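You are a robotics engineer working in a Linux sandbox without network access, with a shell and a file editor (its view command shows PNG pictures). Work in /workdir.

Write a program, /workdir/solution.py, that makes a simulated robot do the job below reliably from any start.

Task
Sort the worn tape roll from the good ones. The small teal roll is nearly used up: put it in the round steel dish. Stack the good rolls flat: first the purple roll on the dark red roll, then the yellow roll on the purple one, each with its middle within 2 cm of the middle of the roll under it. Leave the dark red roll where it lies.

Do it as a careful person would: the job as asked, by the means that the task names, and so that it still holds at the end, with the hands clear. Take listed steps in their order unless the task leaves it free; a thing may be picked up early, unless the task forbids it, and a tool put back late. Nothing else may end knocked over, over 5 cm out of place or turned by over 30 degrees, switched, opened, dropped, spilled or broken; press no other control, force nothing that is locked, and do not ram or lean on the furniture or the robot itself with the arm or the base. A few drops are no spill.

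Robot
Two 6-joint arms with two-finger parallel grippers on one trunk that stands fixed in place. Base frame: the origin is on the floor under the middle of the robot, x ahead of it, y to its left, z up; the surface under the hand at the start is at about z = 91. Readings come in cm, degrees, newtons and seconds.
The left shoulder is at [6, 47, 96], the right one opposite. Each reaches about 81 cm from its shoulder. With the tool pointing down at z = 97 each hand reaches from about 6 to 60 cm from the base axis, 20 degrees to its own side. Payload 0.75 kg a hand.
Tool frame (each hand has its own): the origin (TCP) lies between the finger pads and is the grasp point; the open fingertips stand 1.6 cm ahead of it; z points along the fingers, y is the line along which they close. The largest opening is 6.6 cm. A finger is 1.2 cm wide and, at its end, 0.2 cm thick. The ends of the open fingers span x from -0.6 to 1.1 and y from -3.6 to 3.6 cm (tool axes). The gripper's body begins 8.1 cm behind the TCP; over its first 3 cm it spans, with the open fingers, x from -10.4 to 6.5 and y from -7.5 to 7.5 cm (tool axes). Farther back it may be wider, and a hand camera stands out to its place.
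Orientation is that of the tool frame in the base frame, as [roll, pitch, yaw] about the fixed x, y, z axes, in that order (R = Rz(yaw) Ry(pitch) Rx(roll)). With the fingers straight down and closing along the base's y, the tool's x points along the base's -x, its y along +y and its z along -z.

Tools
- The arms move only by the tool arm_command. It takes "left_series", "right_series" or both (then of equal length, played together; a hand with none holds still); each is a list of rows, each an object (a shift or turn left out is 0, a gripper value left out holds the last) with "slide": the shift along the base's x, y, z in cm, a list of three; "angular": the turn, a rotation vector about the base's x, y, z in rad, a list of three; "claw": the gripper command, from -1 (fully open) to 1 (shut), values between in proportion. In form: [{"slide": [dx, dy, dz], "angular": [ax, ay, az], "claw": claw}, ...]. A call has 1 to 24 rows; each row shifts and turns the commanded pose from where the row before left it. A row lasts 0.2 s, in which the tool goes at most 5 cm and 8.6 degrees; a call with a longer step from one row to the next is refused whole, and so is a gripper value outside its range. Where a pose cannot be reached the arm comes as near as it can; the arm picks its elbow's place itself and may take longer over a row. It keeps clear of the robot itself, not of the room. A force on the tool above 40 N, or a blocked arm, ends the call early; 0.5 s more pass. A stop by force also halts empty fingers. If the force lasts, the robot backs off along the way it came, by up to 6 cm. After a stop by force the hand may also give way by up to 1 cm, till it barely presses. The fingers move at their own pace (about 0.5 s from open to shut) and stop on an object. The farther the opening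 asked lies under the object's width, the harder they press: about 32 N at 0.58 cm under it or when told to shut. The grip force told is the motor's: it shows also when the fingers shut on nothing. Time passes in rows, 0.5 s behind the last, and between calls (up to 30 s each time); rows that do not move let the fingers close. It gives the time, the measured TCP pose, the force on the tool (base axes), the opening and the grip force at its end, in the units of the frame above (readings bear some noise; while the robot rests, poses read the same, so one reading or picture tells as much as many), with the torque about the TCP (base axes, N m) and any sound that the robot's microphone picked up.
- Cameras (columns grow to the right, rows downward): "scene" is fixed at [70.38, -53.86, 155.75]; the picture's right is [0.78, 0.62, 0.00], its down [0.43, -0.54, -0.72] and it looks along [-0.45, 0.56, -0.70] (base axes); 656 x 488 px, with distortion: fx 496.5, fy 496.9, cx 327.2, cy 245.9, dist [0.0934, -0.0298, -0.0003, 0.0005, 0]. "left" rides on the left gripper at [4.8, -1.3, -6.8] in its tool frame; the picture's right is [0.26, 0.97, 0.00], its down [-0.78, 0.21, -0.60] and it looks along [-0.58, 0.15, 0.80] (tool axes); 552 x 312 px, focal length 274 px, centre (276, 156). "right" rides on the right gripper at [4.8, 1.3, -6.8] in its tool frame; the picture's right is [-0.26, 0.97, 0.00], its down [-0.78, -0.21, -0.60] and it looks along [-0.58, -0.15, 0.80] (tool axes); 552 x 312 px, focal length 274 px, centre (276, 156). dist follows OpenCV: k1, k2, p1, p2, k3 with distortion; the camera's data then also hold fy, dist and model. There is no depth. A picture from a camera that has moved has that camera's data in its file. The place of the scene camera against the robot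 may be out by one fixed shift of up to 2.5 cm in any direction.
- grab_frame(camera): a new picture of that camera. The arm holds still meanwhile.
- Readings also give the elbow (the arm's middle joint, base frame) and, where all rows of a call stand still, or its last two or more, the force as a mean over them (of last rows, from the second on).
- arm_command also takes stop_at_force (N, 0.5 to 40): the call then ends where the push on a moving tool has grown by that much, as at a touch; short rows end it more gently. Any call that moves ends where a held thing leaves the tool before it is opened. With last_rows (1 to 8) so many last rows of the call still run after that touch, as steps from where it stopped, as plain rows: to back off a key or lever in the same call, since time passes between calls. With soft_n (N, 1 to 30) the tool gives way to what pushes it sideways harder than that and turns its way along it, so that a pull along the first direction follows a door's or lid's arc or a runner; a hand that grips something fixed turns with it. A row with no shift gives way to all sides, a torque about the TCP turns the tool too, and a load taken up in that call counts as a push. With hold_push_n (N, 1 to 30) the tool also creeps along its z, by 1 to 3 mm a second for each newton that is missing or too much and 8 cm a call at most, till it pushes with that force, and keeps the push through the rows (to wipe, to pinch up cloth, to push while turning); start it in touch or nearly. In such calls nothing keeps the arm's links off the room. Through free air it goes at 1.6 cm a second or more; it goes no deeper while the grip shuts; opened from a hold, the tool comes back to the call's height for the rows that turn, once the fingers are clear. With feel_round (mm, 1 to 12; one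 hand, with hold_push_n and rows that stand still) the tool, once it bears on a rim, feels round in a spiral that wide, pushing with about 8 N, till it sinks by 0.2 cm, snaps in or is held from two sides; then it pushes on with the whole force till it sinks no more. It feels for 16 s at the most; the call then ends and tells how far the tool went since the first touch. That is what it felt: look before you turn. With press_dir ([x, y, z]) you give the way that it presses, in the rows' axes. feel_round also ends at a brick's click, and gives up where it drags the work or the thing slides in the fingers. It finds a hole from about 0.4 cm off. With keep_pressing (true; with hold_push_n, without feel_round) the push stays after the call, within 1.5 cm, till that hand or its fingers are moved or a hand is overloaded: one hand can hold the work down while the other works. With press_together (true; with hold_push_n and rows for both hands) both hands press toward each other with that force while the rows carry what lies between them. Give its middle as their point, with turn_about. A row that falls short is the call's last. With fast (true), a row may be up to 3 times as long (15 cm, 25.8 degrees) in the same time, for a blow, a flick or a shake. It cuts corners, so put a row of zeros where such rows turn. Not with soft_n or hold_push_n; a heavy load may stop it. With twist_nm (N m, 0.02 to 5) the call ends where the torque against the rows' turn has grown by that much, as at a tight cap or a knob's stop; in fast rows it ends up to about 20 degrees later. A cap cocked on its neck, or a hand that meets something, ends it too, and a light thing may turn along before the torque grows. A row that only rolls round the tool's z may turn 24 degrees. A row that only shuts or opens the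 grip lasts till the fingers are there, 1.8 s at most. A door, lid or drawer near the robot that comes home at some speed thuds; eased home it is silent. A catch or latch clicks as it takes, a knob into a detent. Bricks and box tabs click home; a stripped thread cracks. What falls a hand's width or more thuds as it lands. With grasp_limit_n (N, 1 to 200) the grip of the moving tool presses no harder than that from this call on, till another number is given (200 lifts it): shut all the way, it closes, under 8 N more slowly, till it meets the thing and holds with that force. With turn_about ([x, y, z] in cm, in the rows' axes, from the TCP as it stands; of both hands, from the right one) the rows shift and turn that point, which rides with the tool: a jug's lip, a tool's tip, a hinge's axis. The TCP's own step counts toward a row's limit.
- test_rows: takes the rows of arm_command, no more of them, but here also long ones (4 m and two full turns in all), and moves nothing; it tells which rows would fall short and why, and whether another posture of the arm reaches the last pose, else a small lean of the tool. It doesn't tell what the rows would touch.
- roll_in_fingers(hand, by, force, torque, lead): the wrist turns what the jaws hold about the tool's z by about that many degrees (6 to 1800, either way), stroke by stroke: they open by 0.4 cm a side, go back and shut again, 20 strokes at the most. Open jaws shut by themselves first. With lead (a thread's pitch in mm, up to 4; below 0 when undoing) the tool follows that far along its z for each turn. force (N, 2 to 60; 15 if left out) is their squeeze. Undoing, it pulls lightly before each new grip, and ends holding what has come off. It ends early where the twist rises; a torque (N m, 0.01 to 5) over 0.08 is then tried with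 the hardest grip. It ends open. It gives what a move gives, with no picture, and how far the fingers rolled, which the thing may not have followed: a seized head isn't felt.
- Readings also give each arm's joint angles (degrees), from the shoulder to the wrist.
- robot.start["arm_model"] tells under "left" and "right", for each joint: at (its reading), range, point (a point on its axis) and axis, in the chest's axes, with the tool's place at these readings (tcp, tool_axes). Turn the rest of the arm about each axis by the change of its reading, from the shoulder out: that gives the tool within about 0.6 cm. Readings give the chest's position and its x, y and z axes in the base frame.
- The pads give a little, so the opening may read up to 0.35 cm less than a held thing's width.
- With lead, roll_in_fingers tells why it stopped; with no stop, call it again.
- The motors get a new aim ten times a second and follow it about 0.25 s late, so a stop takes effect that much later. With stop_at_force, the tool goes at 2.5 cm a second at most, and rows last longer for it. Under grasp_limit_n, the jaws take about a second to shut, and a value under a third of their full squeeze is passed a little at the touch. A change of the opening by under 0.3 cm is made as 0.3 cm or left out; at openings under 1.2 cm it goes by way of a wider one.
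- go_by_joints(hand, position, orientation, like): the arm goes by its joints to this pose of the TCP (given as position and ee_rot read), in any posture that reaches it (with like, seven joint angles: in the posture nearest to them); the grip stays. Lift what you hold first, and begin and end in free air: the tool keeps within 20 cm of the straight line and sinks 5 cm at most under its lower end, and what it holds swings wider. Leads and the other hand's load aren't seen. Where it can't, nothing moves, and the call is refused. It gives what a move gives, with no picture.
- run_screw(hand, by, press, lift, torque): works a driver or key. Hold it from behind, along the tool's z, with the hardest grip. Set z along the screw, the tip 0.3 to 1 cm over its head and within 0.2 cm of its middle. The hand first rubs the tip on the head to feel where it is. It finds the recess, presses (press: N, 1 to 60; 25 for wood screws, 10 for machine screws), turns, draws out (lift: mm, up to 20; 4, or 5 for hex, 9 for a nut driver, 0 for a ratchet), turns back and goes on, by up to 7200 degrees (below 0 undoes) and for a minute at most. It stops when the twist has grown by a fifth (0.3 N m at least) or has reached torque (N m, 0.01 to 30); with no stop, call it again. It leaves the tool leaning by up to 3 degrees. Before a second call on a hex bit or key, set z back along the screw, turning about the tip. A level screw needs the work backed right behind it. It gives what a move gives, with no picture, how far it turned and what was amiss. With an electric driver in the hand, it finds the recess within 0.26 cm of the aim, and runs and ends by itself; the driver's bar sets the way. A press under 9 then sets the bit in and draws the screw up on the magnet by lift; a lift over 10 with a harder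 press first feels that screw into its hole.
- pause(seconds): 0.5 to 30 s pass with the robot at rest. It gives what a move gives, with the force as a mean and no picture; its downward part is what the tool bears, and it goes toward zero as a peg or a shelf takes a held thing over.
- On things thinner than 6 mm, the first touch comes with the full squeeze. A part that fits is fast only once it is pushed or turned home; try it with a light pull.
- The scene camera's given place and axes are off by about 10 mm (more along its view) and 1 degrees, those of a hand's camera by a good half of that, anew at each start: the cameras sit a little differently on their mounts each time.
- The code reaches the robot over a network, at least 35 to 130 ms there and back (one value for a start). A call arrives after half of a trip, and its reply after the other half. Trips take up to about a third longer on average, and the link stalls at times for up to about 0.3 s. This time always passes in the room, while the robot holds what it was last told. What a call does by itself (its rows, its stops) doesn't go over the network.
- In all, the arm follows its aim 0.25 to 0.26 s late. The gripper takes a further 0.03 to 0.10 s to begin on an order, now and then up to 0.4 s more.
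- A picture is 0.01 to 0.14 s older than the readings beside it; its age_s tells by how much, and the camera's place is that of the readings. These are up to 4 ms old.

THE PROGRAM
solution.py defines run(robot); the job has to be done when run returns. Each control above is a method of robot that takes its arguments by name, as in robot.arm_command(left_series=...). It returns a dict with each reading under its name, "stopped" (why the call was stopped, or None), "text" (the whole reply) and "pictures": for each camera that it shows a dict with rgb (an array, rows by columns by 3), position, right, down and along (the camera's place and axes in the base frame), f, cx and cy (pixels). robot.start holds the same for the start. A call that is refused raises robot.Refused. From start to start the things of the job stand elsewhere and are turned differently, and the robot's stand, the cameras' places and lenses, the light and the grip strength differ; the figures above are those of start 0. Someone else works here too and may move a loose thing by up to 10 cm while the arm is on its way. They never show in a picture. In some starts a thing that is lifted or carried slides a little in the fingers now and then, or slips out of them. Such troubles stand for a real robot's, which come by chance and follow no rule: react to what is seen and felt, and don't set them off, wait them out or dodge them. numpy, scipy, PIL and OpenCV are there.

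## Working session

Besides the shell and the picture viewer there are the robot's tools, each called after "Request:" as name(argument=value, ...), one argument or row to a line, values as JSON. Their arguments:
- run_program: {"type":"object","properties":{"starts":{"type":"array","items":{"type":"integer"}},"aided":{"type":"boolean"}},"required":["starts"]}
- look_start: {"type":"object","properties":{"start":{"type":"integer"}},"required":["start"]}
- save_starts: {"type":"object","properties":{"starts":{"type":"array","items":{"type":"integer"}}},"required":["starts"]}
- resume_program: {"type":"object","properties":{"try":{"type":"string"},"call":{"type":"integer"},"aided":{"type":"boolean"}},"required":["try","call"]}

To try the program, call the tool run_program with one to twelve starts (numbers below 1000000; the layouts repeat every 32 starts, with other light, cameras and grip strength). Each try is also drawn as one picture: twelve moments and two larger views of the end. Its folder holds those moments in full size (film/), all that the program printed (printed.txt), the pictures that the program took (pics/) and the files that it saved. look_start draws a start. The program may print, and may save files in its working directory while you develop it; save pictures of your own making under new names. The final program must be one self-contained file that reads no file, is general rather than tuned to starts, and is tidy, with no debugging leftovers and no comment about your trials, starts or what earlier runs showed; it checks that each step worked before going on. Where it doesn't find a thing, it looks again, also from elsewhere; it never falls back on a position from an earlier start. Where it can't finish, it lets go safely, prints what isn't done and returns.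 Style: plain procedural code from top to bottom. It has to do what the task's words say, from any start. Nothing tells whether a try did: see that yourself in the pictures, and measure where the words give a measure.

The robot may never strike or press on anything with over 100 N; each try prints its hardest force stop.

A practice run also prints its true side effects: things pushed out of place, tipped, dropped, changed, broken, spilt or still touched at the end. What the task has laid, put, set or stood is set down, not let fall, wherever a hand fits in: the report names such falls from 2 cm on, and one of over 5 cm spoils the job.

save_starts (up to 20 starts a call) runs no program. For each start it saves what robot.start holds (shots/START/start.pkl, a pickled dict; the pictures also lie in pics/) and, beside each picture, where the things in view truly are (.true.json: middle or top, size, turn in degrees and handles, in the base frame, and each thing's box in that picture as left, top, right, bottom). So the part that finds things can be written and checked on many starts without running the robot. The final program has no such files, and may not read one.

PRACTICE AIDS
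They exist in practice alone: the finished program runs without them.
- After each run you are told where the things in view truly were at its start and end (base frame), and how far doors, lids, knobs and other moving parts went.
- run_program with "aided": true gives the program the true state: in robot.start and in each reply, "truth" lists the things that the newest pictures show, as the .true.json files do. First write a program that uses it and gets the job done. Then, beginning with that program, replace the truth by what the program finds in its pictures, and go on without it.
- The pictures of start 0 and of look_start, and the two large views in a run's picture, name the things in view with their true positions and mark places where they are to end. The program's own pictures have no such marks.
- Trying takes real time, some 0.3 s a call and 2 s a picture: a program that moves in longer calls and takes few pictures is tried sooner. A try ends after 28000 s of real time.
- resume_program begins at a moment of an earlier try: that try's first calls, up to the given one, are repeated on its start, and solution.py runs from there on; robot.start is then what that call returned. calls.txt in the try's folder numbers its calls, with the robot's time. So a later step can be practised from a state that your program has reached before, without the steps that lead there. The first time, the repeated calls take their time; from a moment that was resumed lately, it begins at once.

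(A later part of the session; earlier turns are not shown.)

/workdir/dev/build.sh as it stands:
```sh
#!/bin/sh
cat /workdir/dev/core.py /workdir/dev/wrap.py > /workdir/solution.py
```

```bash
cd /workdir && sed -n 1,520p solution.py
```

```text
"""Put the teal tape roll in the steel dish; stack purple on dark red, then yellow on purple.

Each roll is pinched by its wall, one finger in its hole. The hand works with its camera on the
far side and leans back towards its shoulder, which keeps its body off the things behind the
rolls. While one hand sets a roll down, the other one watches from the side. Every sighting
refines both the map of the things and the errors of the cameras' and hands' stated poses.

Lengths are in cm, angles in degrees. A thing's pose is [x, y, z of its top, tilt about x, about y].
"""
from contextlib import suppress

import cv2
import numpy as np
from scipy.spatial.transform import Rotation

TABLE = 91.0
HEIGHT = 2.4
CARD = 0.2
# Radii of the tape and of its card core, and the tape's colour. Later rolls may hide earlier ones.
ROLLS = {
    "red": {"outer": 4.92, "core": 3.24, "hue": 352, "spread": 22, "pale": 0.20},
    "purple": {"outer": 4.42, "core": 2.93, "hue": 252, "spread": 28, "pale": 0.15},
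    "yellow": {"outer": 4.14, "core": 2.74, "hue": 48, "spread": 11, "pale": 0.40},
    "teal": {"outer": 3.51, "core": 2.36, "hue": 175, "spread": 28, "pale": 0.14},
}
DISH_RADIUS, DISH_HEIGHT, DISH_FLOOR = 7.5, 4.2, 1.4
DISH_CIRCLES = ((7.5, 4.3), (7.15, 3.6), (6.15, 0.8))
THINGS = ("dish", *ROLLS)
# Each roll, what it is to lie on, and how far off the middle of that it may be left.
STEPS = (("teal", "dish", 3.2), ("purple", "red", 1.4), ("yellow", "purple", 1.4))
ATTEMPTS = 24

SIDE = {"right": 1, "left": -1}
OTHER = {"right": "left", "left": "right"}
FULL_OPENING = 6.6
FINGERTIP = np.array([0.4, 0.0, 1.6])
# The corners at the end of an open finger, and the directions in which its edges run back from them.
FINGER_CORNERS = np.array([[-0.1, 3.28, 1.6], [0.89, 3.44, 1.6], [0.89, 3.28, 1.6]])
FINGER_EDGES = np.array([[-0.338, 0.087, -1], [0.207, 0.417, -1], [0.207, 0.087, -1]])
WRIST, ARM_REACH = 20.0, 59.8
SKEWS = (20, 45, 70)
LEANS = (15, 20, 25, 29, 32, 35, 38)
# A roll that leans more steeply than this is laid flat on the bench before it goes to its place.
STEEP = 30

# Where each camera's six errors and each thing's place lie in the filter, and the errors' spread.
SLOTS = {source: 6 * i + np.arange(6) for i, source in enumerate(("scene", *SIDE))}
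SLOTS.update({name: 18 + 2 * i + np.arange(2) for i, name in enumerate(THINGS)})
SCENE_SPREAD, HAND_SPREAD = np.repeat([2.2, 1.0], 3), np.repeat([0.6, 3.0], 3)

UP = np.array([0.0, 0.0, 1.0])
ANGLES = np.linspace(0, 2 * np.pi, 72, endpoint=False)
CIRCLE = np.column_stack([np.cos(ANGLES), np.sin(ANGLES), np.zeros(72)])
CELL = 0.25
GRID_X, GRID_Y = np.meshgrid(np.arange(12, 76, CELL), np.arange(-54, 54, CELL), indexing="ij")


class GiveUp(Exception):
    """The job cannot be carried on."""


class Slipped(Exception):
    """The held roll has left the fingers."""


# ---------------------------------------------------------------- geometry

def turn(degrees):
    return cv2.Rodrigues(np.radians(np.asarray(degrees, float)))[0]


def turn_vector(matrix):
    return np.degrees(Rotation.from_matrix(matrix).as_rotvec())


def tilt_of(pose):
    return float(np.hypot(*pose[3:]))


def tilt_matrix(pose, most=90):
    return turn(np.r_[pose[3:] * min(1, most / (tilt_of(pose) + 1e-9)), 0])


def roll_pose(top, up):
    axis = np.cross(UP, up)
    size = np.linalg.norm(axis)
    return np.r_[top, axis[:2] * np.degrees(np.arctan2(size, up[2])) / max(size, 1e-9)]


def apart(a, b):
    return float(np.hypot(a[0] - b[0], a[1] - b[1]))


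def radius_of(name):
    return DISH_RADIUS if name == "dish" else ROLLS[name]["outer"]


def wall_of(name):
    return ROLLS[name]["outer"] - ROLLS[name]["core"] + CARD


def dip_of(name, pose):
    """How far a tilted roll's rim dips below its middle."""
    return radius_of(name) * np.sin(np.radians(tilt_of(pose)))


def solve(residuals, x, scale):
    """Gauss-Newton steps with Cauchy weights against stray residuals. Gives x and its covariance."""
    for _ in range(3):
        r = residuals(x)
        slopes = np.column_stack([(residuals(x + d) - r) * 1e3 for d in 1e-3 * np.eye(len(x))])
        weighted = slopes.T / (1 + (r / scale) ** 2)
        covariance = np.linalg.inv(weighted @ slopes + 1e-6 * np.eye(len(x)))
        x = x - covariance @ weighted @ r
    return x, covariance


# ---------------------------------------------------------------- pictures

def camera_of(picture):
    u, _, v = np.linalg.svd(np.array([picture["right"], picture["down"], picture["along"]], float))
    return {"at": np.array(picture["position"], float), "axes": u @ v,
            "focus": np.array([picture["f"], picture.get("fy", picture["f"])]),
            "middle": np.array([picture["cx"], picture["cy"]]) - 0.5,
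            "dist": np.array(picture.get("dist", np.zeros(5)), float)}


def corrected(camera, pivot, error):
    """The camera shifted by error[:3] and turned about the pivot by error[3:]."""
    spin = turn(error[3:])
    return dict(camera, at=pivot + error[:3] + spin @ (camera["at"] - pivot), axes=camera["axes"] @ spin.T)


def project(camera, points):
    q = (points - camera["at"]) @ camera["axes"].T
    depth = np.maximum(q[..., 2], 0.01)
    x, y = q[..., 0] / depth, q[..., 1] / depth
    if camera["dist"].any():
        k1, k2, p1, p2, k3 = camera["dist"]
        r2 = np.minimum(x * x + y * y, 1.5)
        gain = 1 + r2 * (k1 + r2 * (k2 + r2 * k3))
        x, y = (x * gain + 2 * p1 * x * y + p2 * (r2 + 2 * x * x),
                y * gain + 2 * p2 * x * y + p1 * (r2 + 2 * y * y))
    return np.stack([x, y], -1) * camera["focus"] + camera["middle"]


def sample(image, pixels, outside=0):
    return cv2.remap(image, np.clip(pixels, -99, 9999).astype(np.float32), None, cv2.INTER_LINEAR,
                     borderMode=cv2.BORDER_CONSTANT, borderValue=outside)


def edge_normals(camera, points, along, outward):
    """Pixels of outline points, and the unit normals there that point out of the thing."""
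    pixels = project(camera, points)
    tangent = project(camera, points + 0.05 * along) - pixels
    normals = np.column_stack([tangent[:, 1], -tangent[:, 0]])
    normals /= np.linalg.norm(normals, axis=1, keepdims=True) + 1e-9
    sense = ((project(camera, points + 0.05 * outward) - pixels) * normals).sum(1)
    return pixels, normals * np.where(sense < 0, -1, 1)[:, None]


def colour_maps(rgb, fingers=0.0):
    """Balance the white on the bench; rate each pixel as each roll's tape, or as hiding that roll."""
    image = cv2.GaussianBlur(rgb.astype(np.float32) / 255, (0, 0), 0.7)
    some = image[::4, ::4].reshape(-1, 3)
    high, low = some.max(1), some.min(1)
    pale = some[(high > 0.35) & (high < 0.97) & (high - low < 0.3 * high)]
    white = 0.7
    if len(pale) > 100:
        image = image / np.median(pale / pale.mean(1, keepdims=True), 0)
        white = float(np.percentile(pale.max(1), 60))
    hue, saturation, value = cv2.split(cv2.cvtColor(image, cv2.COLOR_RGB2HSV))
    strong = np.clip((saturation * value - 0.02) / 0.03, 0, 1) * (1 - fingers)
    cover = np.maximum(((value < 0.45 * white) & (saturation < 0.16)).astype(np.float32), fingers)
    maps = {"image": image, "light": value / white, "saturation": saturation, "tape": {}, "hidden": {}}
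    for name in reversed(ROLLS):
        roll = ROLLS[name]
        off = np.abs((hue - roll["hue"] + 180) % 360 - 180) / roll["spread"]
        tape = np.clip((1.3 - off) / 0.6, 0, 1) * np.clip((saturation / roll["pale"] - 0.6) / 0.8, 0, 1) * strong
        maps["tape"][name], maps["hidden"][name] = tape, cover * (1 - tape)
        cover = np.maximum(cover, tape)
    return maps


def mount_shift(mount, maps):
    """How far a hand's camera sits from its stated place, from the outline of the open fingers."""
    back, across = np.linspace(0.15, 2.5, 12)[:, None], np.linspace(0.2, 0.8, 6)[:, None]
    points, along, outward = [], [], []
    for mirror in np.array([[1, 1, 1], [1, -1, 1]]):
        for start, way, out, steps in ((FINGER_CORNERS[0], FINGER_EDGES[0], [-1, 0, 0], back),
                                       (FINGER_CORNERS[0], [0.99, 0, 0], [0, 0, 1], across),
                                       (FINGER_CORNERS[1], FINGER_EDGES[1], [1, 0, 0], back)):
            points.append((start + steps * way) * mirror)
            along.append(np.tile(way * mirror, (len(steps), 1)))
            outward.append(np.tile(out, (len(steps), 1)))
    points = np.vstack(points)
    normals = edge_normals(mount, points, np.vstack(along), np.vstack(outward))[1]
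    brightness = np.minimum(maps["light"] + np.minimum(maps["saturation"], 0.4) * 0.5, 0.6).astype(np.float32)
    shift = np.zeros(3)
    for step, count, width in ((0.15, 12, 4), (0.04, 5, 2)):
        offsets = np.arange(-count, count + 1) * step
        shifts = shift + np.stack(np.meshgrid(offsets, offsets, offsets), -1).reshape(-1, 3)
        pixels = project(mount, points - shifts[:, None])
        contrast = (sample(brightness, pixels + width * normals) - sample(brightness, pixels - width * normals)).mean(1)
        shift = shifts[contrast.argmax()]
    return shift


def finger_mask(mount, opening, shape):
    """The pixels of a hand's picture that its own fingers cover."""
    mask = np.zeros(shape, np.float32)
    corners = np.vstack([FINGER_CORNERS, FINGER_CORNERS + 6 * FINGER_EDGES]) - [0, (FULL_OPENING - opening) / 2, 0]
    for mirror in ([1, 1, 1], [1, -1, 1]):
        pixels = project(mount, corners * mirror - mount["shift"])
        cv2.fillConvexPoly(mask, cv2.convexHull(pixels.round().astype(np.int32)), 1)
    return cv2.dilate(mask, np.ones((7, 7)))


# ---------------------------------------------------------------- finding rolls and the dish

def roll_outline(camera, name, pose, near=None):
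    """The roll's silhouette and the edge of its core; near tells where its wall faces the camera."""
    tilt = tilt_matrix(pose)
    out = CIRCLE @ tilt.T
    rim = pose[:3] + ROLLS[name]["outer"] * out
    if near is None:
        near = ((camera["at"] - rim) * out).sum(1) > 0
    return np.vstack([rim - HEIGHT * np.outer(near, tilt[:, 2]), pose[:3] + ROLLS[name]["core"] * out]), near


def roll_edges(camera, maps, name, pose, reach):
    """Look for the end of the tape's colour within reach pixels of each point of the outline."""
    points, near = roll_outline(camera, name, pose)
    out = CIRCLE @ tilt_matrix(pose).T
    along = np.tile(np.roll(out, -18, axis=0), (2, 1))
    pixels, normals = edge_normals(camera, points, along, np.vstack([out, -out]))
    offsets = np.arange(-reach - 3, reach + 3.01, 0.5)
    lines = pixels[:, None] + offsets[:, None] * normals[:, None]
    hidden = sample(maps["hidden"][name], lines, 1) > 0.5
    sums = np.cumsum(sample(maps["tape"][name], lines), 1)
    i = np.arange(6, len(offsets) - 6)
    drop = (sums[:, i - 1] - sums[:, i - 6] - sums[:, i + 5] + sums[:, i]) / 5
    best = np.argmax(drop - 0.15 * np.abs(offsets[i]) / reach, 1)
    rows, at = np.arange(len(pixels)), i[best]
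    found = (drop[rows, best] > 0.3) & ~hidden[rows, at + 6]
    colours = sample(maps["image"], lines)[rows[:, None], at[:, None] + np.arange(-5, 6)]
    tints = colours - 0.8 * colours.mean(2, keepdims=True)
    change = (np.diff(tints, axis=1) ** 2).sum(2) ** 2 + 1e-14
    offset = offsets[at] + change @ (np.arange(10) - 4.5) * 0.5 / change.sum(1)
    middle = len(offsets) // 2
    in_view = ~hidden[:, middle - 6] & ~hidden[:, middle + 6]
    return {"near": near, "found": found, "normals": normals[found], "in_view": in_view,
            "pixels": (pixels + offset[:, None] * normals)[found]}


def edge_errors(camera, name, pose, edges):
    points = roll_outline(camera, name, pose, edges["near"])[0][edges["found"]]
    return ((project(camera, points) - edges["pixels"]) * edges["normals"]).sum(1)


def sight_noise(camera, pose, across, along, tilt):
    """A sighting's covariance; its errors across and along the line of sight grow with the range."""
    ray = pose[:3] - camera["at"]
    noise = np.diag([(0.08 + across * np.linalg.norm(ray)) ** 2] * 3 + [tilt ** 2] * 2)
    noise[:3, :3] += along ** 2 * np.outer(ray, ray)
    return noise


def fit_roll(camera, maps, name, guess):
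    """Fit the roll's pose from a guess. Gives the sighting, or None if too few edges confirm it."""
    pose, slack = np.array(guess, float), np.array([5, 5, 1.2, 4, 4])
    pixels_per_cm = camera["focus"][0] / max(np.linalg.norm(pose[:3] - camera["at"]), 6)
    for span in (1.0, 0.7, 0.4, 0.2, 0.1):
        reach = max(2.0, round(span * pixels_per_cm))
        edges = roll_edges(camera, maps, name, pose, reach)
        if edges["found"].sum() < 16:
            return None
        pose, covariance = solve(lambda x: np.r_[edge_errors(camera, name, x, edges), (x - guess) / slack],
                                 pose, max(1.0, reach / 5))
    good = np.zeros(len(edges["found"]), bool)
    good[edges["found"]] = np.abs(edge_errors(camera, name, pose, edges)) < 1 + 0.02 * pixels_per_cm
    votes, missing = good.sum(), (edges["in_view"] & ~good).sum()
    if votes < 20 or missing > 1.2 * votes or tilt_of(pose) > 70:
        return None
    noise = 4 * covariance + sight_noise(camera, pose, 0.004, 0.015, 1.5)
    merit = votes - 0.7 * missing
    return {"pose": pose, "noise": noise, "merit": merit, "clear": merit > 55 or votes - 2 * missing > 25,
            "whole": good.reshape(2, -1).sum(1).min() > 14}


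def plane_pixels(camera, z):
    return project(camera, np.stack([GRID_X, GRID_Y, np.full_like(GRID_X, z)], -1))


def band(inner, outer):
    """A ring on the search grid with the sum 1, and the direction of each of its cells."""
    span = np.arange(-int(outer / CELL) - 1, int(outer / CELL) + 2) * CELL
    x, y = np.meshgrid(span, span, indexing="ij")
    r = np.hypot(x, y)
    ring = np.clip(np.minimum(r - inner, outer - r) / CELL + 0.5, 0, 1)
    return (ring / ring.sum()).astype(np.float32), np.arctan2(y, x).astype(np.float32)


def band_mean(values, kernel):
    return cv2.filter2D(values, -1, kernel, borderType=cv2.BORDER_CONSTANT)


def roll_guesses(camera, maps, name):
    """The two places, at any height of a stack, that look most like a ring of this roll's colour."""
    outer, core = ROLLS[name]["outer"], ROLLS[name]["core"]
    tops = TABLE + HEIGHT * np.arange(1, 4)
    scores = np.zeros((len(tops), *GRID_X.shape))
    for score, top in zip(scores, tops):
        pixels = plane_pixels(camera, top)
        tape, seen = sample(maps["tape"][name], pixels), 1 - sample(maps["hidden"][name], pixels, 1)
        for weight, inner_radius, outer_radius, least in ((1, core, outer, 0.5), (-1.5, -1, core - 0.3, 0.2),
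                                                          (-0.6, outer + 0.3, outer + 1.5, 0.2)):
            kernel = band(inner_radius, outer_radius)[0]
            score += weight * band_mean(tape, kernel) / np.maximum(band_mean(seen, kernel), least)
    guesses = []
    for _ in range(2):
        level, i, j = np.unravel_index(scores.argmax(), scores.shape)
        if scores[level, i, j] > 0.15:
            guesses.append(np.array([GRID_X[i, j], GRID_Y[i, j], tops[level], 0, 0]))
        scores[:, np.hypot(GRID_X - GRID_X[i, j], GRID_Y - GRID_Y[i, j]) < outer] = 0
    return guesses


def find_roll(camera, maps, name, expected):
    """The sightings of a roll, around its expected pose or anywhere else, the best first."""
    if maps["tape"][name].sum() < 40:
        return []
    guesses = roll_guesses(camera, maps, name)
    if expected is not None:
        guesses += [expected + [x, y, 0, 0, 0] for x, y in ((0, 0), (1.3, 0), (-1.3, 0), (0, 1.3), (0, -1.3))]
    fits = [fit for fit in (fit_roll(camera, maps, name, guess) for guess in guesses) if fit]
    return sorted(fits, key=lambda fit: -fit["merit"])


def hide_behind(camera, maps, name, pose):
    """Mark what a roll covers, its core and its hole included, as hidden for the other rolls."""
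    mask = np.zeros(maps["light"].shape, np.float32)
    rim = pose[:3] + ROLLS[name]["outer"] * CIRCLE @ tilt_matrix(pose).T
    pixels = project(camera, np.vstack([rim, rim - HEIGHT * tilt_matrix(pose)[:, 2]]))
    cv2.fillConvexPoly(mask, cv2.convexHull(np.clip(pixels, -9999, 9999).round().astype(np.int32)), 1)
    for other, tape in maps["tape"].items():
        maps["hidden"][other] = np.maximum(maps["hidden"][other], mask * (1 - tape))


def find_dish(camera, maps):
    """The sighting of the dish, where edges run along its rim and its floor, in a list."""
    score = 0
    for radius, height in DISH_CIRCLES:
        pixels = plane_pixels(camera, TABLE + height)
        plane = cv2.GaussianBlur(sample(maps["light"], pixels), (0, 0), 0.6)
        grey = sample((maps["saturation"] < 0.3).astype(np.float32), pixels) > 0.5
        gx, gy = cv2.Scharr(plane, -1, 0, 1) / 32, cv2.Scharr(plane, -1, 1, 0) / 32
        weight = cv2.erode(grey.astype(np.float32), np.ones((3, 3))) / (gx * gx + gy * gy + 0.012 ** 2)
        kernel, angle = band(radius - 0.2, radius + 0.2)
        score = score + (band_mean((gx * gx - gy * gy) * weight, kernel * np.cos(2 * angle))
                         + band_mean(2 * gx * gy * weight, kernel * np.sin(2 * angle))) / len(DISH_CIRCLES)
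    i, j = np.unravel_index(score.argmax(), score.shape)
    if score[i, j] < 0.22:
        return []
    pose = np.array([GRID_X[i, j], GRID_Y[i, j], TABLE + DISH_HEIGHT, 0, 0])
    noise = sight_noise(camera, pose, 0.01, 0.2, 90)
    return [{"pose": pose, "noise": noise, "merit": 100 * score[i, j], "clear": score[i, j] > 0.3, "whole": False}]


# ---------------------------------------------------------------- the map of things

def hand_pose(world, hand):
    """Where the hand truly is: its reading, put right by what the cameras have shown."""
    (position, axes), error = world["read"][hand], world["error"][hand]
    return position + error[:3], turn(error[3:]) @ axes


def held_pose(world):
    position, axes = hand_pose(world, world["holder"])
    top, up = world["in_hand"]
    return roll_pose(position + axes @ top, axes @ up)


def note_hold(world, pose):
    position, axes = hand_pose(world, world["holder"])
    world["in_hand"] = axes.T @ (pose[:3] - position), axes.T @ tilt_matrix(pose)[:, 2]


def lying_on(world, base):
    """The pose of a roll that lies on the middle of the base."""
    pose = world["things"][base]
    return np.r_[pose[:2], (TABLE + DISH_FLOOR if base == "dish" else pose[2]) + HEIGHT, 0, 0]


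def resting_height(world, name, pose):
    """The height of a thing's top if it lies flat there, on whatever was laid there before it."""
    earlier = world["order"][:world["order"].index(name)]
    tops = [lying_on(world, other)[2] for other, below in world["things"].items()
            if other in earlier and apart(pose, below) < min(radius_of(other), 4.5)]
    return max(tops, default=TABLE + (DISH_HEIGHT if name == "dish" else HEIGHT))


def room_at(world, place, name):
    """The distance from a place to the nearest thing other than this one."""
    return min((apart(place, pose) - radius_of(other) for other, pose in world["things"].items() if other != name),
               default=np.inf)


def place_anew(world, name, pose, spread):
    slot, doubt = SLOTS[name], world["doubt"]
    doubt[slot], doubt[:, slot] = 0, 0
    doubt[slot, slot] = spread ** 2
    world["things"][name] = pose.copy()


def error_slopes(pose, pivot):
    """How a pose changes with the six errors of a frame that turns about the pivot."""
    slopes = np.eye(5, 6)
    slopes[:3, 3:] = np.radians(np.cross(np.eye(3), pose[:3] - pivot)).T
    return slopes


def misfit(world, surprise, slopes, noise):
    """How unlikely a surprise is, as a chi-square."""
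    return surprise @ np.linalg.solve(slopes @ world["doubt"] @ slopes.T + noise, surprise)


def absorb(world, surprise, slopes, noise, limit=np.inf):
    """A Kalman step on the errors and the places. Tells whether the surprise was small enough for it."""
    doubt, oddness = world["doubt"], misfit(world, surprise, slopes, noise)
    if oddness > limit:
        return False
    gain = doubt @ slopes.T @ np.linalg.inv(slopes @ doubt @ slopes.T + noise * max(1, oddness / 8))
    doubt -= gain @ slopes @ doubt
    change = gain @ surprise
    for source, error in world["error"].items():
        error += change[SLOTS[source]]
    for name, pose in world["things"].items():
        pose[:2] += change[SLOTS[name]]
    return True


def sight_slopes(world, source, pivot, name, pose):
    """How a sighting changes with the camera's errors and with the thing's place, or its holder's errors."""
    slopes = np.zeros((5, len(world["doubt"])))
    slopes[:, SLOTS[source]] = -error_slopes(pose, pivot)
    if name == world["held"]:
        slopes[:, SLOTS[world["holder"]]] = error_slopes(pose, hand_pose(world, world["holder"])[0])
    else:
        slopes[[0, 1], SLOTS[name]] = 1
    return slopes


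def confirm(world, source, pivot, name, fit):
    """Refine the map by a sighting that agrees with it. Tells whether it does."""
    things, pose = world["things"], fit["pose"]
    slopes = sight_slopes(world, source, pivot, name, pose)
    if name == world["held"]:
        if source != world["holder"]:
            return absorb(world, pose - held_pose(world), slopes, 2 * fit["noise"], 20)
        if apart(pose, held_pose(world)) > 4:
            return False
        note_hold(world, pose)
        return True
    if name not in things:
        return False
    flat = np.r_[things[name][:2], resting_height(world, name, things[name]), 0, 0]
    if absorb(world, pose - flat, slopes, fit["noise"], 12):
        things[name][2:] = flat[2:]
        return True
    if tilt_of(things[name]) < 8 or np.linalg.norm((pose - things[name]) / [2.5, 2.5, 2.5, 12, 12]) > 1:
        return False
    place_anew(world, name, pose, 1)
    return True


def relocate(world, source, pivot, name, fit):
    """Put a thing where it is sighted, if it can lie so: flat, or leaning on another. Tells whether it can."""
    pose = fit["pose"]
    slopes = sight_slopes(world, source, pivot, name, pose)
    flat = np.r_[pose[:2], resting_height(world, name, pose), 0, 0]
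    alone = room_at(world, pose, name) > radius_of(name)
    if misfit(world, pose - flat, slopes, fit["noise"] + np.diag([100, 100, 0, 0, 0])) < (50 if alone else 18):
        place_anew(world, name, flat, 10)
        return absorb(world, pose - flat, slopes, fit["noise"])
    lowest = pose[2] - HEIGHT * tilt_matrix(pose)[2, 2] - dip_of(name, pose)
    if not (fit["clear"] and fit["whole"] and TABLE - 1 < lowest < TABLE + 3 * HEIGHT):
        return False
    place_anew(world, name, pose, 1)
    return True


def enter(world, source, pivot, name, fits):
    """Enter a thing's sightings in the map; only a clear one may contradict it. Gives the believed one."""
    world["doubt"][SLOTS[name], SLOTS[name]] += 0.1 ** 2
    for fit in fits:
        if fit["merit"] > 0.5 * fits[0]["merit"] and confirm(world, source, pivot, name, fit):
            return fit
    for fit in fits:
        weighty = fit["clear"] or fit["merit"] > 30 and name not in world["things"]
        if weighty and name != world["held"] and relocate(world, source, pivot, name, fit):
            return fit
    return None


def look(world, source, dish=False, picture=None):
    """Enter what one picture shows in the map. Gives the names of the things that it showed."""
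    if picture is None:
        picture = world["robot"].grab_frame(camera=source)["pictures"][source]
    stated = camera_of(picture)
    if source == "scene":
        pivot = stated["at"] + stated["axes"][2] * (TABLE - stated["at"][2]) / stated["axes"][2, 2]
        maps = colour_maps(picture["rgb"])
    else:
        mount = world["mount"][source]
        axes = stated["axes"].T @ mount["axes"]
        pivot = stated["at"] - axes @ mount["at"]
        world["read"][source] = pivot, axes
        stated["at"] = stated["at"] + axes @ mount["shift"]
        maps = colour_maps(picture["rgb"], finger_mask(mount, world["opening"][source], picture["rgb"].shape[:2]))
```

```bash
cd /workdir && sed -n 520,1049p solution.py
```

```text
        maps = colour_maps(picture["rgb"], finger_mask(mount, world["opening"][source], picture["rgb"].shape[:2]))
    seen = set()
    for name in reversed(world["order"]):
        camera = corrected(stated, pivot, world["error"][source])
        if name == "dish":
            fits = find_dish(camera, maps) if dish else []
        else:
            expected = held_pose(world) if name == world["held"] else world["things"].get(name)
            fits = find_roll(camera, maps, name, expected)
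        fit = enter(world, source, pivot, name, fits)
        if fit:
            seen.add(name)
            if name != "dish":
                hide_behind(camera, maps, name, fit["pose"])
    return seen


# ---------------------------------------------------------------- moving the arms

def note(world, reply):
    """Take in the readings. The farther a hand has moved, the less is known of its errors."""
    for hand in SIDE:
        position = np.array(reply[hand + "_position"], float)
        axes = Rotation.from_euler("xyz", reply[hand + "_ee_rot"], degrees=True).as_matrix()
        before, before_axes = world["read"].get(hand, (position, axes))
        travel = np.linalg.norm(position - before) + 1.5 * np.linalg.norm(turn_vector(axes @ before_axes.T))
        slot, kept = SLOTS[hand], np.exp(-travel / 250)
        world["doubt"][slot] *= kept
        world["doubt"][:, slot] *= kept
        world["doubt"][slot, slot] += (1 - kept ** 2) * HAND_SPREAD ** 2
        world["read"][hand] = position, axes
        world["opening"][hand], world["push"][hand] = reply[hand + "_opening"], reply[hand + "_wrist_force"][2]


def command(world, series):
    """Play each hand's rows. Tells whether they ran to their end."""
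    reply = world["robot"].arm_command(**{hand + "_series": rows for hand, rows in series.items()})
    note(world, reply)
    if world["held"] and world["opening"][world["holder"]] < 0.5:
        raise Slipped
    return not reply["stopped"]


def hand_axes(world, hand, place, lean, skew=SKEWS[0]):
    """The hand's working orientation at a place, skewed off the arm's plane to keep the wrist in range."""
    way = place[:2] - world["shoulder"][hand][:2]
    heading = np.degrees(np.arctan2(way[1], way[0])) + SIDE[hand] * skew
    return turn(heading * UP) @ turn([0, -lean, 0]) @ np.diag([1.0, -1.0, -1.0])


def wrist_of(world, hand, position, axes):
    """Where the wrist reads, counted from the shoulder, with the hand at this pose."""
    error = world["error"][hand]
    return position - error[:3] - WRIST * turn(-error[3:]) @ axes[:, 2] - world["shoulder"][hand]


def spare_reach(world, hand, position, axes):
    return ARM_REACH - np.linalg.norm(wrist_of(world, hand, position, axes))


def drawn_in(world, hand, position, axes):
    """The position, drawn level towards the shoulder as far as the arm's reach demands."""
    wrist = wrist_of(world, hand, position, axes)
    share = np.sqrt(max(ARM_REACH ** 2 - wrist[2] ** 2, 0)) / np.hypot(*wrist[:2])
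    return position - max(1 - share, 0) * np.r_[wrist[:2], 0]


def gap_to(world, hand, position, axes):
    """The shift and the turn that take the hand to this pose."""
    now, now_axes = hand_pose(world, hand)
    return drawn_in(world, hand, position, axes) - now, turn_vector(axes @ now_axes.T)


def row(shift, spin=(0, 0, 0)):
    return {"slide": [float(value) for value in shift], "angular": np.radians(spin).tolist()}


def move(world, goals, tolerance, pace=4.0):
    """Move the hands smoothly to their poses, making up for the joints' give. Tells whether they arrived."""
    for attempt in range(5):
        gaps = {hand: gap_to(world, hand, *pose) for hand, pose in goals.items()}
        far = max(np.linalg.norm(shift) for shift, _ in gaps.values())
        wide = max(np.linalg.norm(spin) for _, spin in gaps.values())
        if attempt == 4 or (far < tolerance and wide < 1 + 2 * tolerance):
            return far < tolerance + 1
        count = int(np.ceil(max(far / pace, wide / 8))) + 2
        shares = np.minimum(np.minimum(np.arange(count), np.arange(count)[::-1]) + 1, 3.0)
        shares /= shares.sum()
        for first in range(0, count, 24):
            series = {hand: [row(share * shift, share * spin) for share in shares[first:first + 24]]
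                      for hand, (shift, spin) in gaps.items()}
            if not command(world, series):
                return False


def set_opening(world, hand, opening):
    if abs(world["opening"][hand] - opening) > 0.2:
        command(world, {hand: [{"claw": 1 - 2 * opening / FULL_OPENING}] * 2})


def rise(world, hand, height):
    """Lift the hand to that height, if it is lower."""
    position, axes = hand_pose(world, hand)
    if height > position[2]:
        move(world, {hand: (np.r_[position[:2], height], axes)}, 0.6, pace=1.5)


def ease_off(world, hand):
    """Take the pressure off a hand that bears on something, till it is about to rise."""
    height = hand_pose(world, hand)[0][2]
    for step in [0.6] + [0.25] * 10:
        command(world, {hand: [row(step * UP)]})
        if hand_pose(world, hand)[0][2] > height + 0.08 or world["push"][hand] < -4.5:
            return


def descend(world, hand, position, axes, beyond=0.0, slope=UP):
    """Go down the slope to the pose, and on by beyond, in short steps. Tells whether the hand was held up."""
    stalled = 0.0
    for _ in range(30):
        height = hand_pose(world, hand)[0][2]
        left = height - position[2]
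        if left < 0.12 - beyond:
            return False
        step = float(np.clip(0.6 * left, 0.3, 1.0))
        shift, spin = gap_to(world, hand, position + (left - step) * slope, axes)
        if left < 0.5 or stalled > 0.5:
            shift, spin = -step * slope, np.zeros(3)
        count = int(np.ceil(max(np.linalg.norm(shift) / 0.6, np.linalg.norm(spin) / 3)))
        if count > 24 or not command(world, {hand: [row(shift / count, spin / count)] * count}):
            return True
        gone = height - hand_pose(world, hand)[0][2]
        stalled = stalled + step - max(gone, 0) if gone < 0.35 * step else 0.0
        if stalled > (2.4 if world["push"][hand] < 9 else 0.5 if left < 0.4 else 1.3):
            ease_off(world, hand)
            return True
    return True


def view_pose(world, hand, place, slant, height):
    """A pose from which the hand's camera sees the place above its fingers, about slant off the vertical."""
    way = place[:2] - world["shoulder"][hand][:2]
    options = []
    for angle in range(0, 67, 3):
        axes = hand_axes(world, hand, place, angle + 22)
        ray = hand_axes(world, hand, place, angle)[:, 2]
        position = place[:3] + height * ray / ray[2] - axes @ world["mount"][hand]["at"]
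        cramped = max(18 - wrist_of(world, hand, position, axes)[:2] @ way / np.linalg.norm(way), 0)
        stretched = max(1.5 - spare_reach(world, hand, position, axes), 0)
        options.append((abs(angle - slant) + 10 * (cramped + stretched), position, axes))
    return min(options, key=lambda option: option[0])[1:]


def park_pose(world, hand):
    shoulder = world["shoulder"][hand]
    position = np.array([shoulder[0] + 27, shoulder[1] + 10 * SIDE[hand], TABLE + 22])
    return position, hand_axes(world, hand, position, 25)


def go_high(world, goals):
    """Take the empty hands, well above the things, to these poses; a hand with none is parked."""
    for hand in SIDE:
        rise(world, hand, TABLE + 10)
    move(world, {hand: goals.get(hand) or park_pose(world, hand) for hand in SIDE}, 2.5)


def go_and_look(world, hand, place, slant, height, dish=False):
    go_high(world, {hand: view_pose(world, hand, place, slant, height)})
    set_opening(world, hand, FULL_OPENING)
    return look(world, hand, dish)


def nearer_hand(world, place):
    return min(SIDE, key=lambda hand: apart(place, world["shoulder"][hand]))


def search(world, name):
    """Find a thing that is not where it was: with the scene camera, then with both hands' cameras."""
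    go_high(world, {})
    last = world["things"].pop(name, None)
    if name in look(world, "scene", name == "dish"):
        return
    places = [] if last is None else [(hand, last[:3]) for hand in SIDE]
    for x in (38, 52, 28):
        for y in (-8, -30, 8, 30):
            place = np.array([x, y, TABLE + HEIGHT])
            places.append((nearer_hand(world, place), place))
    for hand, place in places:
        if name in go_and_look(world, hand, place, 24, 30, name == "dish"):
            return
    raise GiveUp(f"the {name} one is nowhere to be seen")


# ---------------------------------------------------------------- choosing a grip

def grip_pose(world, hand, name, pose, lean, skew=SKEWS[0]):
    """The hand's pose with the roll's wall between its fingers, on the side nearer the robot."""
    upright = tilt_matrix(pose) @ hand_axes(world, hand, pose, 0, skew)
    axes = tilt_matrix(pose, 12) @ hand_axes(world, hand, pose, lean, skew)
    slant = np.clip(np.degrees(np.arcsin(upright[:, 0] @ axes[:, 2])), -45, 45)
    depth = 1.8 - 0.025 * max(abs(slant) - LEANS[0], 0)
    ahead = 0.55 * depth * np.tan(np.radians(slant + 19))
    tip = pose[:3] + upright @ [ahead, SIDE[hand] * (wall_of(name) / 2 - radius_of(name)), depth]
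    tip[2] = max(tip[2], TABLE + 0.4 + 2.2 * abs(axes[2, 1]))
    return tip - axes @ FINGERTIP, axes


def best_grip(world, name, start, goal, hands=tuple(SIDE)):
    """The grip that takes the roll from start to goal, square to its wall and with room for the outer finger."""
    options, up = [], tilt_matrix(start)[:, 2]
    for hand in hands:
        for skew in SKEWS:
            heading = hand_axes(world, hand, start, 0, skew)
            if skew != SKEWS[0] and heading[0, 0] < -0.4:
                continue
            finger = start[:3] - SIDE[hand] * (radius_of(name) + 1.4) * heading[:, 1]
            room = room_at(world, finger, name) if start[2] < TABLE + 1.9 * HEIGHT else 9
            if apart(start, world["things"]["dish"]) < 4.5:
                room = DISH_RADIUS - 0.5 - apart(finger, world["things"]["dish"])
            for lean in LEANS:
                poses = grip_pose(world, hand, name, start, lean, skew), grip_pose(world, hand, name, goal, lean)
                spare = min(spare_reach(world, hand, *pose) for pose in poses)
                if spare > 0.3:
                    _, sideways, slant = np.degrees(np.arccos(np.minimum(np.abs(up @ poses[0][1]), 1)))
                    cost = (max(lean, slant) + 1.5 * (90 - sideways) + 0.3 * skew + 6 * max(2.5 - spare, 0)
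                            + 15 * np.clip(1 - room, 0, 2) + 6 * world["missed"].count((name, hand, skew)))
                    options.append({"cost": cost, "hand": hand, "skew": skew, "lean": lean})
                if spare > 2.5:
                    break
    return min(options, key=lambda option: option["cost"], default=None)


def free_spot(world, hand, name, start, goal):
    """A clear place on the bench, in this hand's reach, from which the roll can go on to the goal."""
    options = []
    for x in np.arange(20, 62, 2.0):
        for y in np.arange(-36, 36, 2.0):
            spot = np.array([x, y, TABLE + HEIGHT, 0, 0])
            room = room_at(world, spot, name) - radius_of(name)
            if room > 1 and cv2.pointPolygonTest(world["bench"], (x, y), False) >= 0:
                grips = best_grip(world, name, start, spot, (hand,)), best_grip(world, name, spot, goal)
                if all(grips):
                    cost = grips[0]["cost"] + grips[1]["cost"] + 0.3 * apart(spot, goal) - 8 * min(room, 3)
                    options.append((cost, spot))
    return min(options, key=lambda option: option[0], default=(0, None))[1]


# ---------------------------------------------------------------- taking and setting down

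def open_width(name):
    return wall_of(name) + 2.7


def pick(world, name, grip):
    """Close in on the roll under the hand's camera and pinch its wall. Tells whether it is held."""
    hand, things = grip["hand"], world["things"]
    up = tilt_matrix(things[name], 40)[:, 2]
    slope = up / up[2]

    def target():
        return grip_pose(world, hand, name, things[name], grip["lean"], grip["skew"])

    set_opening(world, hand, open_width(name))
    for _ in range(3):
        position, axes = target()
        move(world, {hand: (position + 4 * slope, axes)}, 0.5, pace=2.5)
        if name not in look(world, hand):
            return False
        change = np.linalg.norm(target()[0] - position)
        if change > 2.5:
            return False
        if change < 0.7:
            break
    descend(world, hand, *target(), slope=slope)
    seen = name in look(world, hand)
    off = target()[0] - hand_pose(world, hand)[0]
    if seen and np.hypot(*off[:2]) < 0.9 and off[2] > -0.7:
        set_opening(world, hand, 0)
    if abs(world["opening"][hand] - wall_of(name)) > 0.8:
        set_opening(world, hand, open_width(name))
        move(world, {hand: (position + 4 * slope, axes)}, 1.0, pace=1.5)
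        return False
    world["order"].remove(name)
    world["order"].append(name)
    world.update(held=name, holder=hand, lean=grip["lean"])
    note_hold(world, things.pop(name))
    return True


def let_go(world):
    """Open just far enough to free the wall, and draw the fingers out upwards."""
    hand, name = world["holder"], world["held"]
    place_anew(world, name, held_pose(world), 1.5)
    world["held"] = None
    set_opening(world, hand, open_width(name))
    rise(world, hand, hand_pose(world, hand)[0][2] + 5)


def carrying_pose(world, goal):
    """The hand's pose that puts the held roll level at the goal, as far as the hand may tilt."""
    top, up = world["in_hand"]
    axes = hand_axes(world, world["holder"], goal, world["lean"])
    axes = tilt_matrix(roll_pose(top, axes @ up), 12).T @ axes
    return goal[:3] + dip_of(world["held"], roll_pose(top, axes @ up)) * UP - axes @ top, axes


def clear_height(world, start, goal):
    """The height of the held roll's top at which it passes over everything between start and goal."""
    way = start[:2] + np.linspace(0, 1, 12)[:, None] * (goal[:2] - start[:2])
    tops = [pose[2] for name, pose in world["things"].items()
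            if np.linalg.norm(way - pose[:2], axis=1).min() < radius_of(name) + 8]
    return max(tops + [goal[2] - HEIGHT, TABLE + 1]) + HEIGHT + 1.8


def carry(world, goal):
    """Lift the roll and bring it over the goal, curving away from the back of the bench."""
    hand, start = world["holder"], held_pose(world)
    height = clear_height(world, start, goal)
    sag = np.clip(5.5 - spare_reach(world, hand, *hand_pose(world, hand)), 0, 1.8)
    rise(world, hand, hand_pose(world, hand)[0][2] + height + sag + dip_of(world["held"], start) - start[2])
    look(world, hand)
    if apart(start, goal) > 10:
        middle = (start + goal) / 2
        middle[0] -= np.clip(middle[0] - world["bench"][:, 0, 0].mean(), -2, 2)
        move(world, {hand: carrying_pose(world, np.r_[middle[:2], height + sag])}, 1.2, pace=2.5)
    return move(world, {hand: carrying_pose(world, np.r_[goal[:2], height])}, 0.6, pace=2.5)


def lower(world, goal):
    """Lower the held roll till it is borne. Tells whether it then lies at the goal."""
    hand = world["holder"]
    borne = descend(world, hand, *carrying_pose(world, goal), beyond=1.0)
    look(world, hand)
    return borne and abs(held_pose(world)[2] - goal[2]) < 1.0 and apart(held_pose(world), goal) < 1.4


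def aim_at(world, base):
    """Where to lay the held roll on its base; in the dish, room is left for the outer finger."""
    goal = lying_on(world, base)
    if base == "dish":
        goal[:3] += 0.7 * SIDE[world["holder"]] * hand_axes(world, world["holder"], goal, 0)[:, 1]
    return goal


def set_on(world, base):
    """Set the held roll on its base, which the other hand checks first. Tells whether that worked."""
    hand, watcher = world["holder"], OTHER[world["holder"]]
    seen_from_aside = False
    for _ in range(4):
        goal = aim_at(world, base)
        if not carry(world, goal):
            return False
        set_opening(world, watcher, FULL_OPENING)
        move(world, {watcher: view_pose(world, watcher, goal, 42, 24)}, 2.5)
        look(world, hand)
        seen = base in look(world, watcher, base == "dish")
        if seen or seen_from_aside:
            aim = aim_at(world, base)
            if spare_reach(world, hand, *carrying_pose(world, aim)) < -0.7:
                return False
            if apart(aim, goal) < 2:
                return lower(world, aim)
        else:
            carry(world, goal - np.r_[12 * hand_axes(world, hand, goal, 0, 0)[:, 0], 0, 0])
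            seen_from_aside = base in look(world, watcher, base == "dish")
        move(world, {watcher: park_pose(world, watcher)}, 2.5)
        if not (seen or seen_from_aside):
            seen_from_aside = base in look(world, "scene", base == "dish")
            if not seen_from_aside:
                return False
    return False


def set_on_bench(world, spot):
    """Set the held roll down on a clear spot of the bench."""
    watcher = OTHER[world["holder"]]
    move(world, {watcher: park_pose(world, watcher)}, 2.5)
    carry(world, spot)
    for _ in range(3):
        if lower(world, spot):
            return


# ---------------------------------------------------------------- the job

def on_top_of(world, name):
    """The rolls that lie or lean on this one, the topmost first."""
    things, later = world["things"], world["order"][:world["order"].index(name):-1]
    return [other for other in later if other in things and things[other][2] > TABLE + 1.3 * HEIGHT
            and apart(things[other], things[name]) < radius_of(other) + radius_of(name) - 1]


def in_place(world, name, base, tolerance):
    things = world["things"]
    if name not in things or base not in things or name in world["fallen"]:
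        return False
    goal = lying_on(world, base)
    return apart(things[name], goal) < tolerance and abs(things[name][2] - goal[2]) < 1 and tilt_of(things[name]) < 10


def steps_left(world):
    return [(name, base) for name, base, tolerance in STEPS if not in_place(world, name, base, tolerance)]


def inspect(world, name, base):
    """Look at a roll on its base from both hands' sides, so that the map shows how it lies."""
    seen = set()
    for hand in (OTHER[world["holder"]], world["holder"]):
        seen |= go_and_look(world, hand, lying_on(world, base), 42, 24, base == "dish")
    if name not in seen:
        search(world, name)


def locate(world, hand, name):
    """Measure a thing's place from above with the hand that is to work there. Tells whether it was there."""
    for slant, height in ((12, 27 if name == "dish" else 20), (36, 27)):
        if name in go_and_look(world, hand, world["things"][name], slant, height, name == "dish"):
            return True
    if name != "dish" and on_top_of(world, name):
        return True
    search(world, name)
    return False


def move_roll(world, name, base):
    """One attempt to bring the roll onto its base, or else to the bench, from where it can go on."""
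    things, step = world["things"], (name, base)
    in_the_way = [other for thing in (name, base) if thing != "dish" for other in on_top_of(world, thing)
                  if other != name]
    name = in_the_way[0] if in_the_way else name
    steep = tilt_of(things[name]) > STEEP
    direct = not (in_the_way or steep)
    grip = best_grip(world, name, things[name], lying_on(world, base) if direct else things[name])
    hand = grip["hand"] if grip else nearer_hand(world, things[name])
    if direct and grip and not locate(world, hand, base) or not locate(world, hand, name):
        return
    if steps_left(world)[:1] != [step] or steep != (tilt_of(things[name]) > STEEP):
        return
    start, goal = things[name].copy(), lying_on(world, base)
    grip = best_grip(world, name, start, goal)
    if not (direct and grip):
        direct, goal = False, free_spot(world, hand, name, start, goal)
        if goal is None:
            raise GiveUp(f"the {name} roll cannot be brought within reach of its place")
    grip = best_grip(world, name, start, goal, (hand,))
    if not grip:
        return
    if not pick(world, name, grip):
        world["missed"].append((name, hand, grip["skew"]))
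        return
    world["fallen"].discard(name)
    if direct and set_on(world, base):
        let_go(world)
        look(world, hand)
        inspect(world, name, base)
        return
    if direct:
        goal = free_spot(world, hand, name, start, lying_on(world, base))
    set_on_bench(world, start if goal is None else goal)
    let_go(world)


def start_world(robot):
    """Calibrate the hands' cameras on their fingers, and map what the first pictures show."""
    start = robot.start
    spread = np.r_[SCENE_SPREAD, HAND_SPREAD, HAND_SPREAD, np.zeros(2 * len(THINGS))]
    world = {"robot": robot, "things": {}, "order": list(THINGS), "fallen": set(), "missed": [],
             "held": None, "holder": "right", "read": {}, "opening": {}, "push": {}, "mount": {}, "shoulder": {},
             "error": {source: np.zeros(6) for source in ("scene", *SIDE)}, "doubt": np.diag(spread ** 2)}
    note(world, start)
    look(world, "scene", True, start["pictures"]["scene"])
    for hand in SIDE:
        world["shoulder"][hand] = np.add(start["chest position"], start["arm_model"][hand]["point"][1])
        (position, axes), picture = world["read"][hand], start["pictures"][hand]
        mount = camera_of(picture)
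        mount["at"], mount["axes"] = (mount["at"] - position) @ axes, mount["axes"] @ axes
        mount["shift"] = mount_shift(mount, colour_maps(picture["rgb"]))
        world["mount"][hand] = mount
        look(world, hand, False, picture)
    return world


def find_all(world):
    for name in THINGS:
        if name not in world["things"]:
            search(world, name)


def work(world):
    """Do the first step that the map shows undone, again and again, till a last look shows all done."""
    go_high(world, {})
    find_all(world)
    world["bench"] = cv2.convexHull(np.float32([pose[:2] for pose in world["things"].values()]))
    for _ in range(ATTEMPTS):
        try:
            find_all(world)
            if not steps_left(world):
                inspect(world, *STEPS[0][:2])
                inspect(world, *STEPS[-1][:2])
                if not steps_left(world):
                    return
            move_roll(world, *steps_left(world)[0])
        except Slipped:
            print(f"The {world['held']} roll slipped out of the fingers.")
            world["fallen"].add(world["held"])
            let_go(world)
            world["robot"].pause(seconds=2)
    raise GiveUp("too many attempts have failed")


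def put_down(world):
    """Lower the held roll where it is till something bears it, and let it go."""
    position, axes = hand_pose(world, world["holder"])
    with suppress(Slipped):
        descend(world, world["holder"], position + (TABLE + HEIGHT - held_pose(world)[2]) * UP, axes, beyond=1.0)
    let_go(world)


def run(robot):
    world = start_world(robot)
    try:
        work(world)
    except (GiveUp, robot.Refused) as reason:
        print(f"Stopping: {reason}.")
        if world["held"]:
            put_down(world)
    go_high(world, {})
    for name, base in steps_left(world):
        place = "in the dish" if base == "dish" else f"on the {base} roll"
        print(f"Not done: the {name} roll does not lie {place}.")
```

```bash
cd /workdir && sh dev/build.sh && wc -l solution.py
```

```text
1190 solution.py
```

Request:
run_program(
  starts=[229],
  aided=true,
)

```text
start 229: the program ran to its end; ended at 226 s after 192 calls; force stops 0; side effects: none; picture: runs/022_start229/film.png
truly, at the start (base frame, cm): tape roll middle [35.7, 12.2, 92.2], turned -111.0 degrees; steel parts dish middle [45.9, 27.8, 93.1], turned 169.0 degrees; tape roll middle [38.9, -13.6, 92.2], turned -5.0 degrees; tape roll middle [46.6, 9.6, 92.2], turned 6.0 degrees; tape roll middle [51.0, -17.0, 92.2], turned -90.0 degrees; 19 mm wrench middle [41.7, -29.6, 91.4], turned -46.0 degrees; 13 mm wrench middle [37.7, -33.9, 91.4], turned -68.0 degrees; second drawer middle [51.1, 1.1, 75.7], slid to 0.0 (shut 0.0, open 42.0); drill bit case lid middle [69.5, 1.5, 103.2], turned to -0.0 degrees (shut 0.0, open 105.0); drill bit case middle [69.5, 1.5, 96.9], turned -88.0 degrees; basket middle [69.5, 1.5, 96.2], turned -88.0 degrees
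truly, at the end (base frame, cm): tape roll middle [46.2, 28.4, 93.6], turned -85.0 degrees; steel parts dish middle [45.9, 27.8, 93.1], turned 169.0 degrees; tape roll middle [46.6, 9.9, 94.6], turned 11.0 degrees; tape roll middle [46.6, 9.6, 92.2], turned 6.0 degrees; tape roll middle [46.5, 10.1, 97.0], turned -51.0 degrees; 13 mm wrench middle [37.7, -33.9, 91.4], turned -68.0 degrees; 19 mm wrench middle [41.7, -29.6, 91.4], turned -46.0 degrees; lamp button middle [45.3, -58.5, 99.9], slid to -0.0 (shut 0.0, open 0.2); work lamp middle [44.3, -55.8, 96.4], turned -66.0 degrees; tool box lid middle [67.7, -33.6, 101.1], turned to -0.0 degrees (shut 0.0, open 105.0); sanding block middle [70.5, -32.0, 103.5], turned -66.0 degrees; tool box middle [67.8, -33.5, 95.6], turned -68.0 degrees; 22 mm wrench middle [48.6, -70.3, 92.9], turned -16.0 degrees; 19 mm wrench middle [47.5, -70.8, 92.4], turned 10.0 degrees; first drawer middle [51.1, 48.4, 75.7], slid to 0.0 (shut 0.0, open 42.0); 19 mm wrench middle [46.9, -75.4, 94.9], turned 4.0 degrees
truly, parts that move: second drawer slides from 0 (shut) to 420 (open) mm: 0 at the start, 0 to 0 on the way, 0 at the end; drill bit case lid turns from 0 (shut) to 105 (open) degrees: -0 at the start, -0 to -0 on the way, -0 at the end; lamp button slides from 0 (shut) to 2 (open) mm: -0 at the start, -0 to -0 on the way, -0 at the end; tool box lid turns from 0 (shut) to 105 (open) degrees: -0 at the start, -0 to -0 on the way, -0 at the end; first drawer slides from 0 (shut) to 420 (open) mm: 0 at the start, 0 to 0 on the way, 0 at the end
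picks 4 searches 0 moved 0 stops 0 notes 0
```

```bash
cd /workdir && cp dev/solution_final_backup.py solution.py && md5sum solution.py && python3 - <<'E'
import pickle
def rd(p):
    out=[];t0=0
    for l in open(p):
        a=l.split(); t=float(a[1]); out.append((int(a[0]),t,round(t-t0,1),a[3][:4])); t0=t
    return out
a=rd('runs/021_start229/calls.txt'); b=rd('runs/022_start229/calls.txt')
def seg(x):
    res=[];cur=[]
    for n,t,d,k in x:
        if k=='grab':
            if cur: res.append(cur); cur=[]
        else: cur.append((n,t,d))
    res.append(cur); return res
sa,sb=seg(a),seg(b)
print(len(sa),len(sb))
for i in range(max(len(sa),len(sb))):
    f=lambda s: f"#{s[i][0][0]} {s[i][0][1]:.0f}s "+' '.join(str(d) for _,_,d in s[i]) if i<len(s) and s[i] else ''
    print(f"{f(sa):70s}| {f(sb)}")
E
ls runs/021_start229/pics | head -5; cat runs/021_start229/pics/$(ls runs/021_start229/pics | grep json | sed -n 5p)
```

```text
e19eb95033cc195dd24394f6d3839e71  solution.py
40 40
#1 6s 6.1 1.6                                                         | #1 6s 6.1 1.7
#4 10s 2.3                                                            | #4 10s 2.4
#6 12s 1.6 1.8 1.2                                                    | #6 12s 1.5 1.8 1.2
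#10 16s 1.4 1.0 1.0 1.0 0.8 0.8                                       | #10 17s 1.6 1.0 1.1 1.0 0.8 0.8
#17 23s 1.6 2.0 1.4                                                   | #17 23s 1.5 1.8 1.4
#21 28s 2.3 1.8 3.7                                                   | #21 28s 2.3 1.8 3.6
#26 36s 1.4 1.0 1.0 1.0 1.0 1.0 0.8 0.9 0.7 1.0 0.8 0.8 0.8 0.8 0.8   | #26 36s 1.4 1.0 1.0 1.0 1.0 1.0 0.8 0.8 0.8 0.8 0.8 0.8 0.8 0.8 0.8
#42 50s 1.4 1.8 1.2                                                   | #42 50s 1.5 1.8 1.2
#46 54s 1.6 2.0                                                       | #46 54s 1.6 2.0
#49 60s 4.0 1.3                                                       | #49 60s 4.0 1.2
#52 65s 2.9                                                           | #52 64s 2.7
#54 67s 2.5                                                           | #54 67s 2.5
#56 69s 1.5 2.0 1.2 1.2 1.2                                           | #56 69s 1.6 1.8
#62 76s 1.3 1.0 1.1 1.0 1.0 1.0 0.8                                   | #59 72s 1.3 1.0 1.0 0.8 0.8
#70 84s 1.5 2.0                                                       | #65 77s 1.5 2.0
#73 88s 2.3 1.2 2.0 1.2 2.6                                           | #68 82s 2.4 1.2 2.0 1.2 1.2 1.2 2.6
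#80 97s 1.4 1.0 1.0 1.0 0.8 0.8 0.8 0.8 0.8 0.8 0.8 0.8 0.8           | #77 93s 1.4 1.0 0.9 0.8 0.8 0.8 0.8 0.8 0.8
#94 109s 1.6 1.8 1.4                                                  | #87 101s 1.6 1.8 1.4
#98 115s 3.1                                                          | #91 108s 3.2
#100 118s 3.0 1.2                                                     | #93 111s 3.2 1.2
#103 122s 2.9                                                         | #96 116s 3.0
#105 124s 1.8 2.0                                                     | #98 117s 1.8 1.8
#108 128s 1.3 1.0 0.8 0.8 0.8 0.8                                     | #101 120s 1.2 1.0 0.8 0.8 0.8 0.8 0.8 0.8 0.8
#115 133s 1.4 1.6 1.2                                                 | #111 129s 1.4 1.6 1.4 1.2
#119 138s 2.0 1.8 1.2 1.0 1.0 1.0 1.0 0.8 0.8 0.8 0.8 0.8 0.8 0.8 0.8 0.8| #116 135s 1.9 1.9 1.2 1.0 1.0 1.0 1.0 0.8 0.8 0.8 0.8 0.8 0.8 0.8 0.8 0.8
#136 154s 1.5 1.8 1.2 1.2 1.6 1.2 1.2 3.0                             | #133 151s 1.5 1.8 1.2 1.2 1.4 3.0
#145 168s 2.3                                                         | #140 162s 2.4
#147 169s 1.6 1.8                                                     | #142 164s 1.6 1.8
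#150 173s 1.4 1.0 1.0                                                 | #145 167s 1.4 1.0 1.0
#154 176s 1.4 2.4 1.8                                                 | #149 170s 1.5 2.2 1.2 1.4
#158 182s 1.8 1.2 1.6 1.2 2.6                                         | #154 177s 1.9 1.6 1.2 2.6
#165 191s 1.4 1.0 1.0 1.0 0.9 0.8 0.8 0.8 0.8 0.8 0.8 0.8 0.8         | #160 185s 1.5 1.0 1.2 0.8 0.8 0.8 0.8 0.8 0.8 0.9 0.7 0.9 0.8 0.8 0.8
#179 203s 1.4 1.8                                                     | #176 198s 1.5 1.8
#182 208s 3.0                                                         | #179 203s 3.1
#184 211s 3.1 1.2                                                     | #181 206s 3.2 1.2
#187 216s 4.2                                                         | #184 212s 4.2
#189 220s 4.1                                                         | #186 216s 4.0
#191 224s 3.1                                                         | #188 219s 3.2
#193 227s 3.1                                                         | #190 223s 3.3
#195 230s 2.7                                                         | #192 226s 2.8
000_left.json
000_left.png
000_right.json
000_right.png
000_scene.json
{"position": [34.99, 16.6, 114.35], "right": [-0.8044, -0.5593, 0.1999], "down": [-0.565, 0.8244, 0.0332], "along": [-0.1834, -0.0863, -0.9792], "f": 274.5, "cx": 276.0, "cy": 156.0, "age_s": 0.026}
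```

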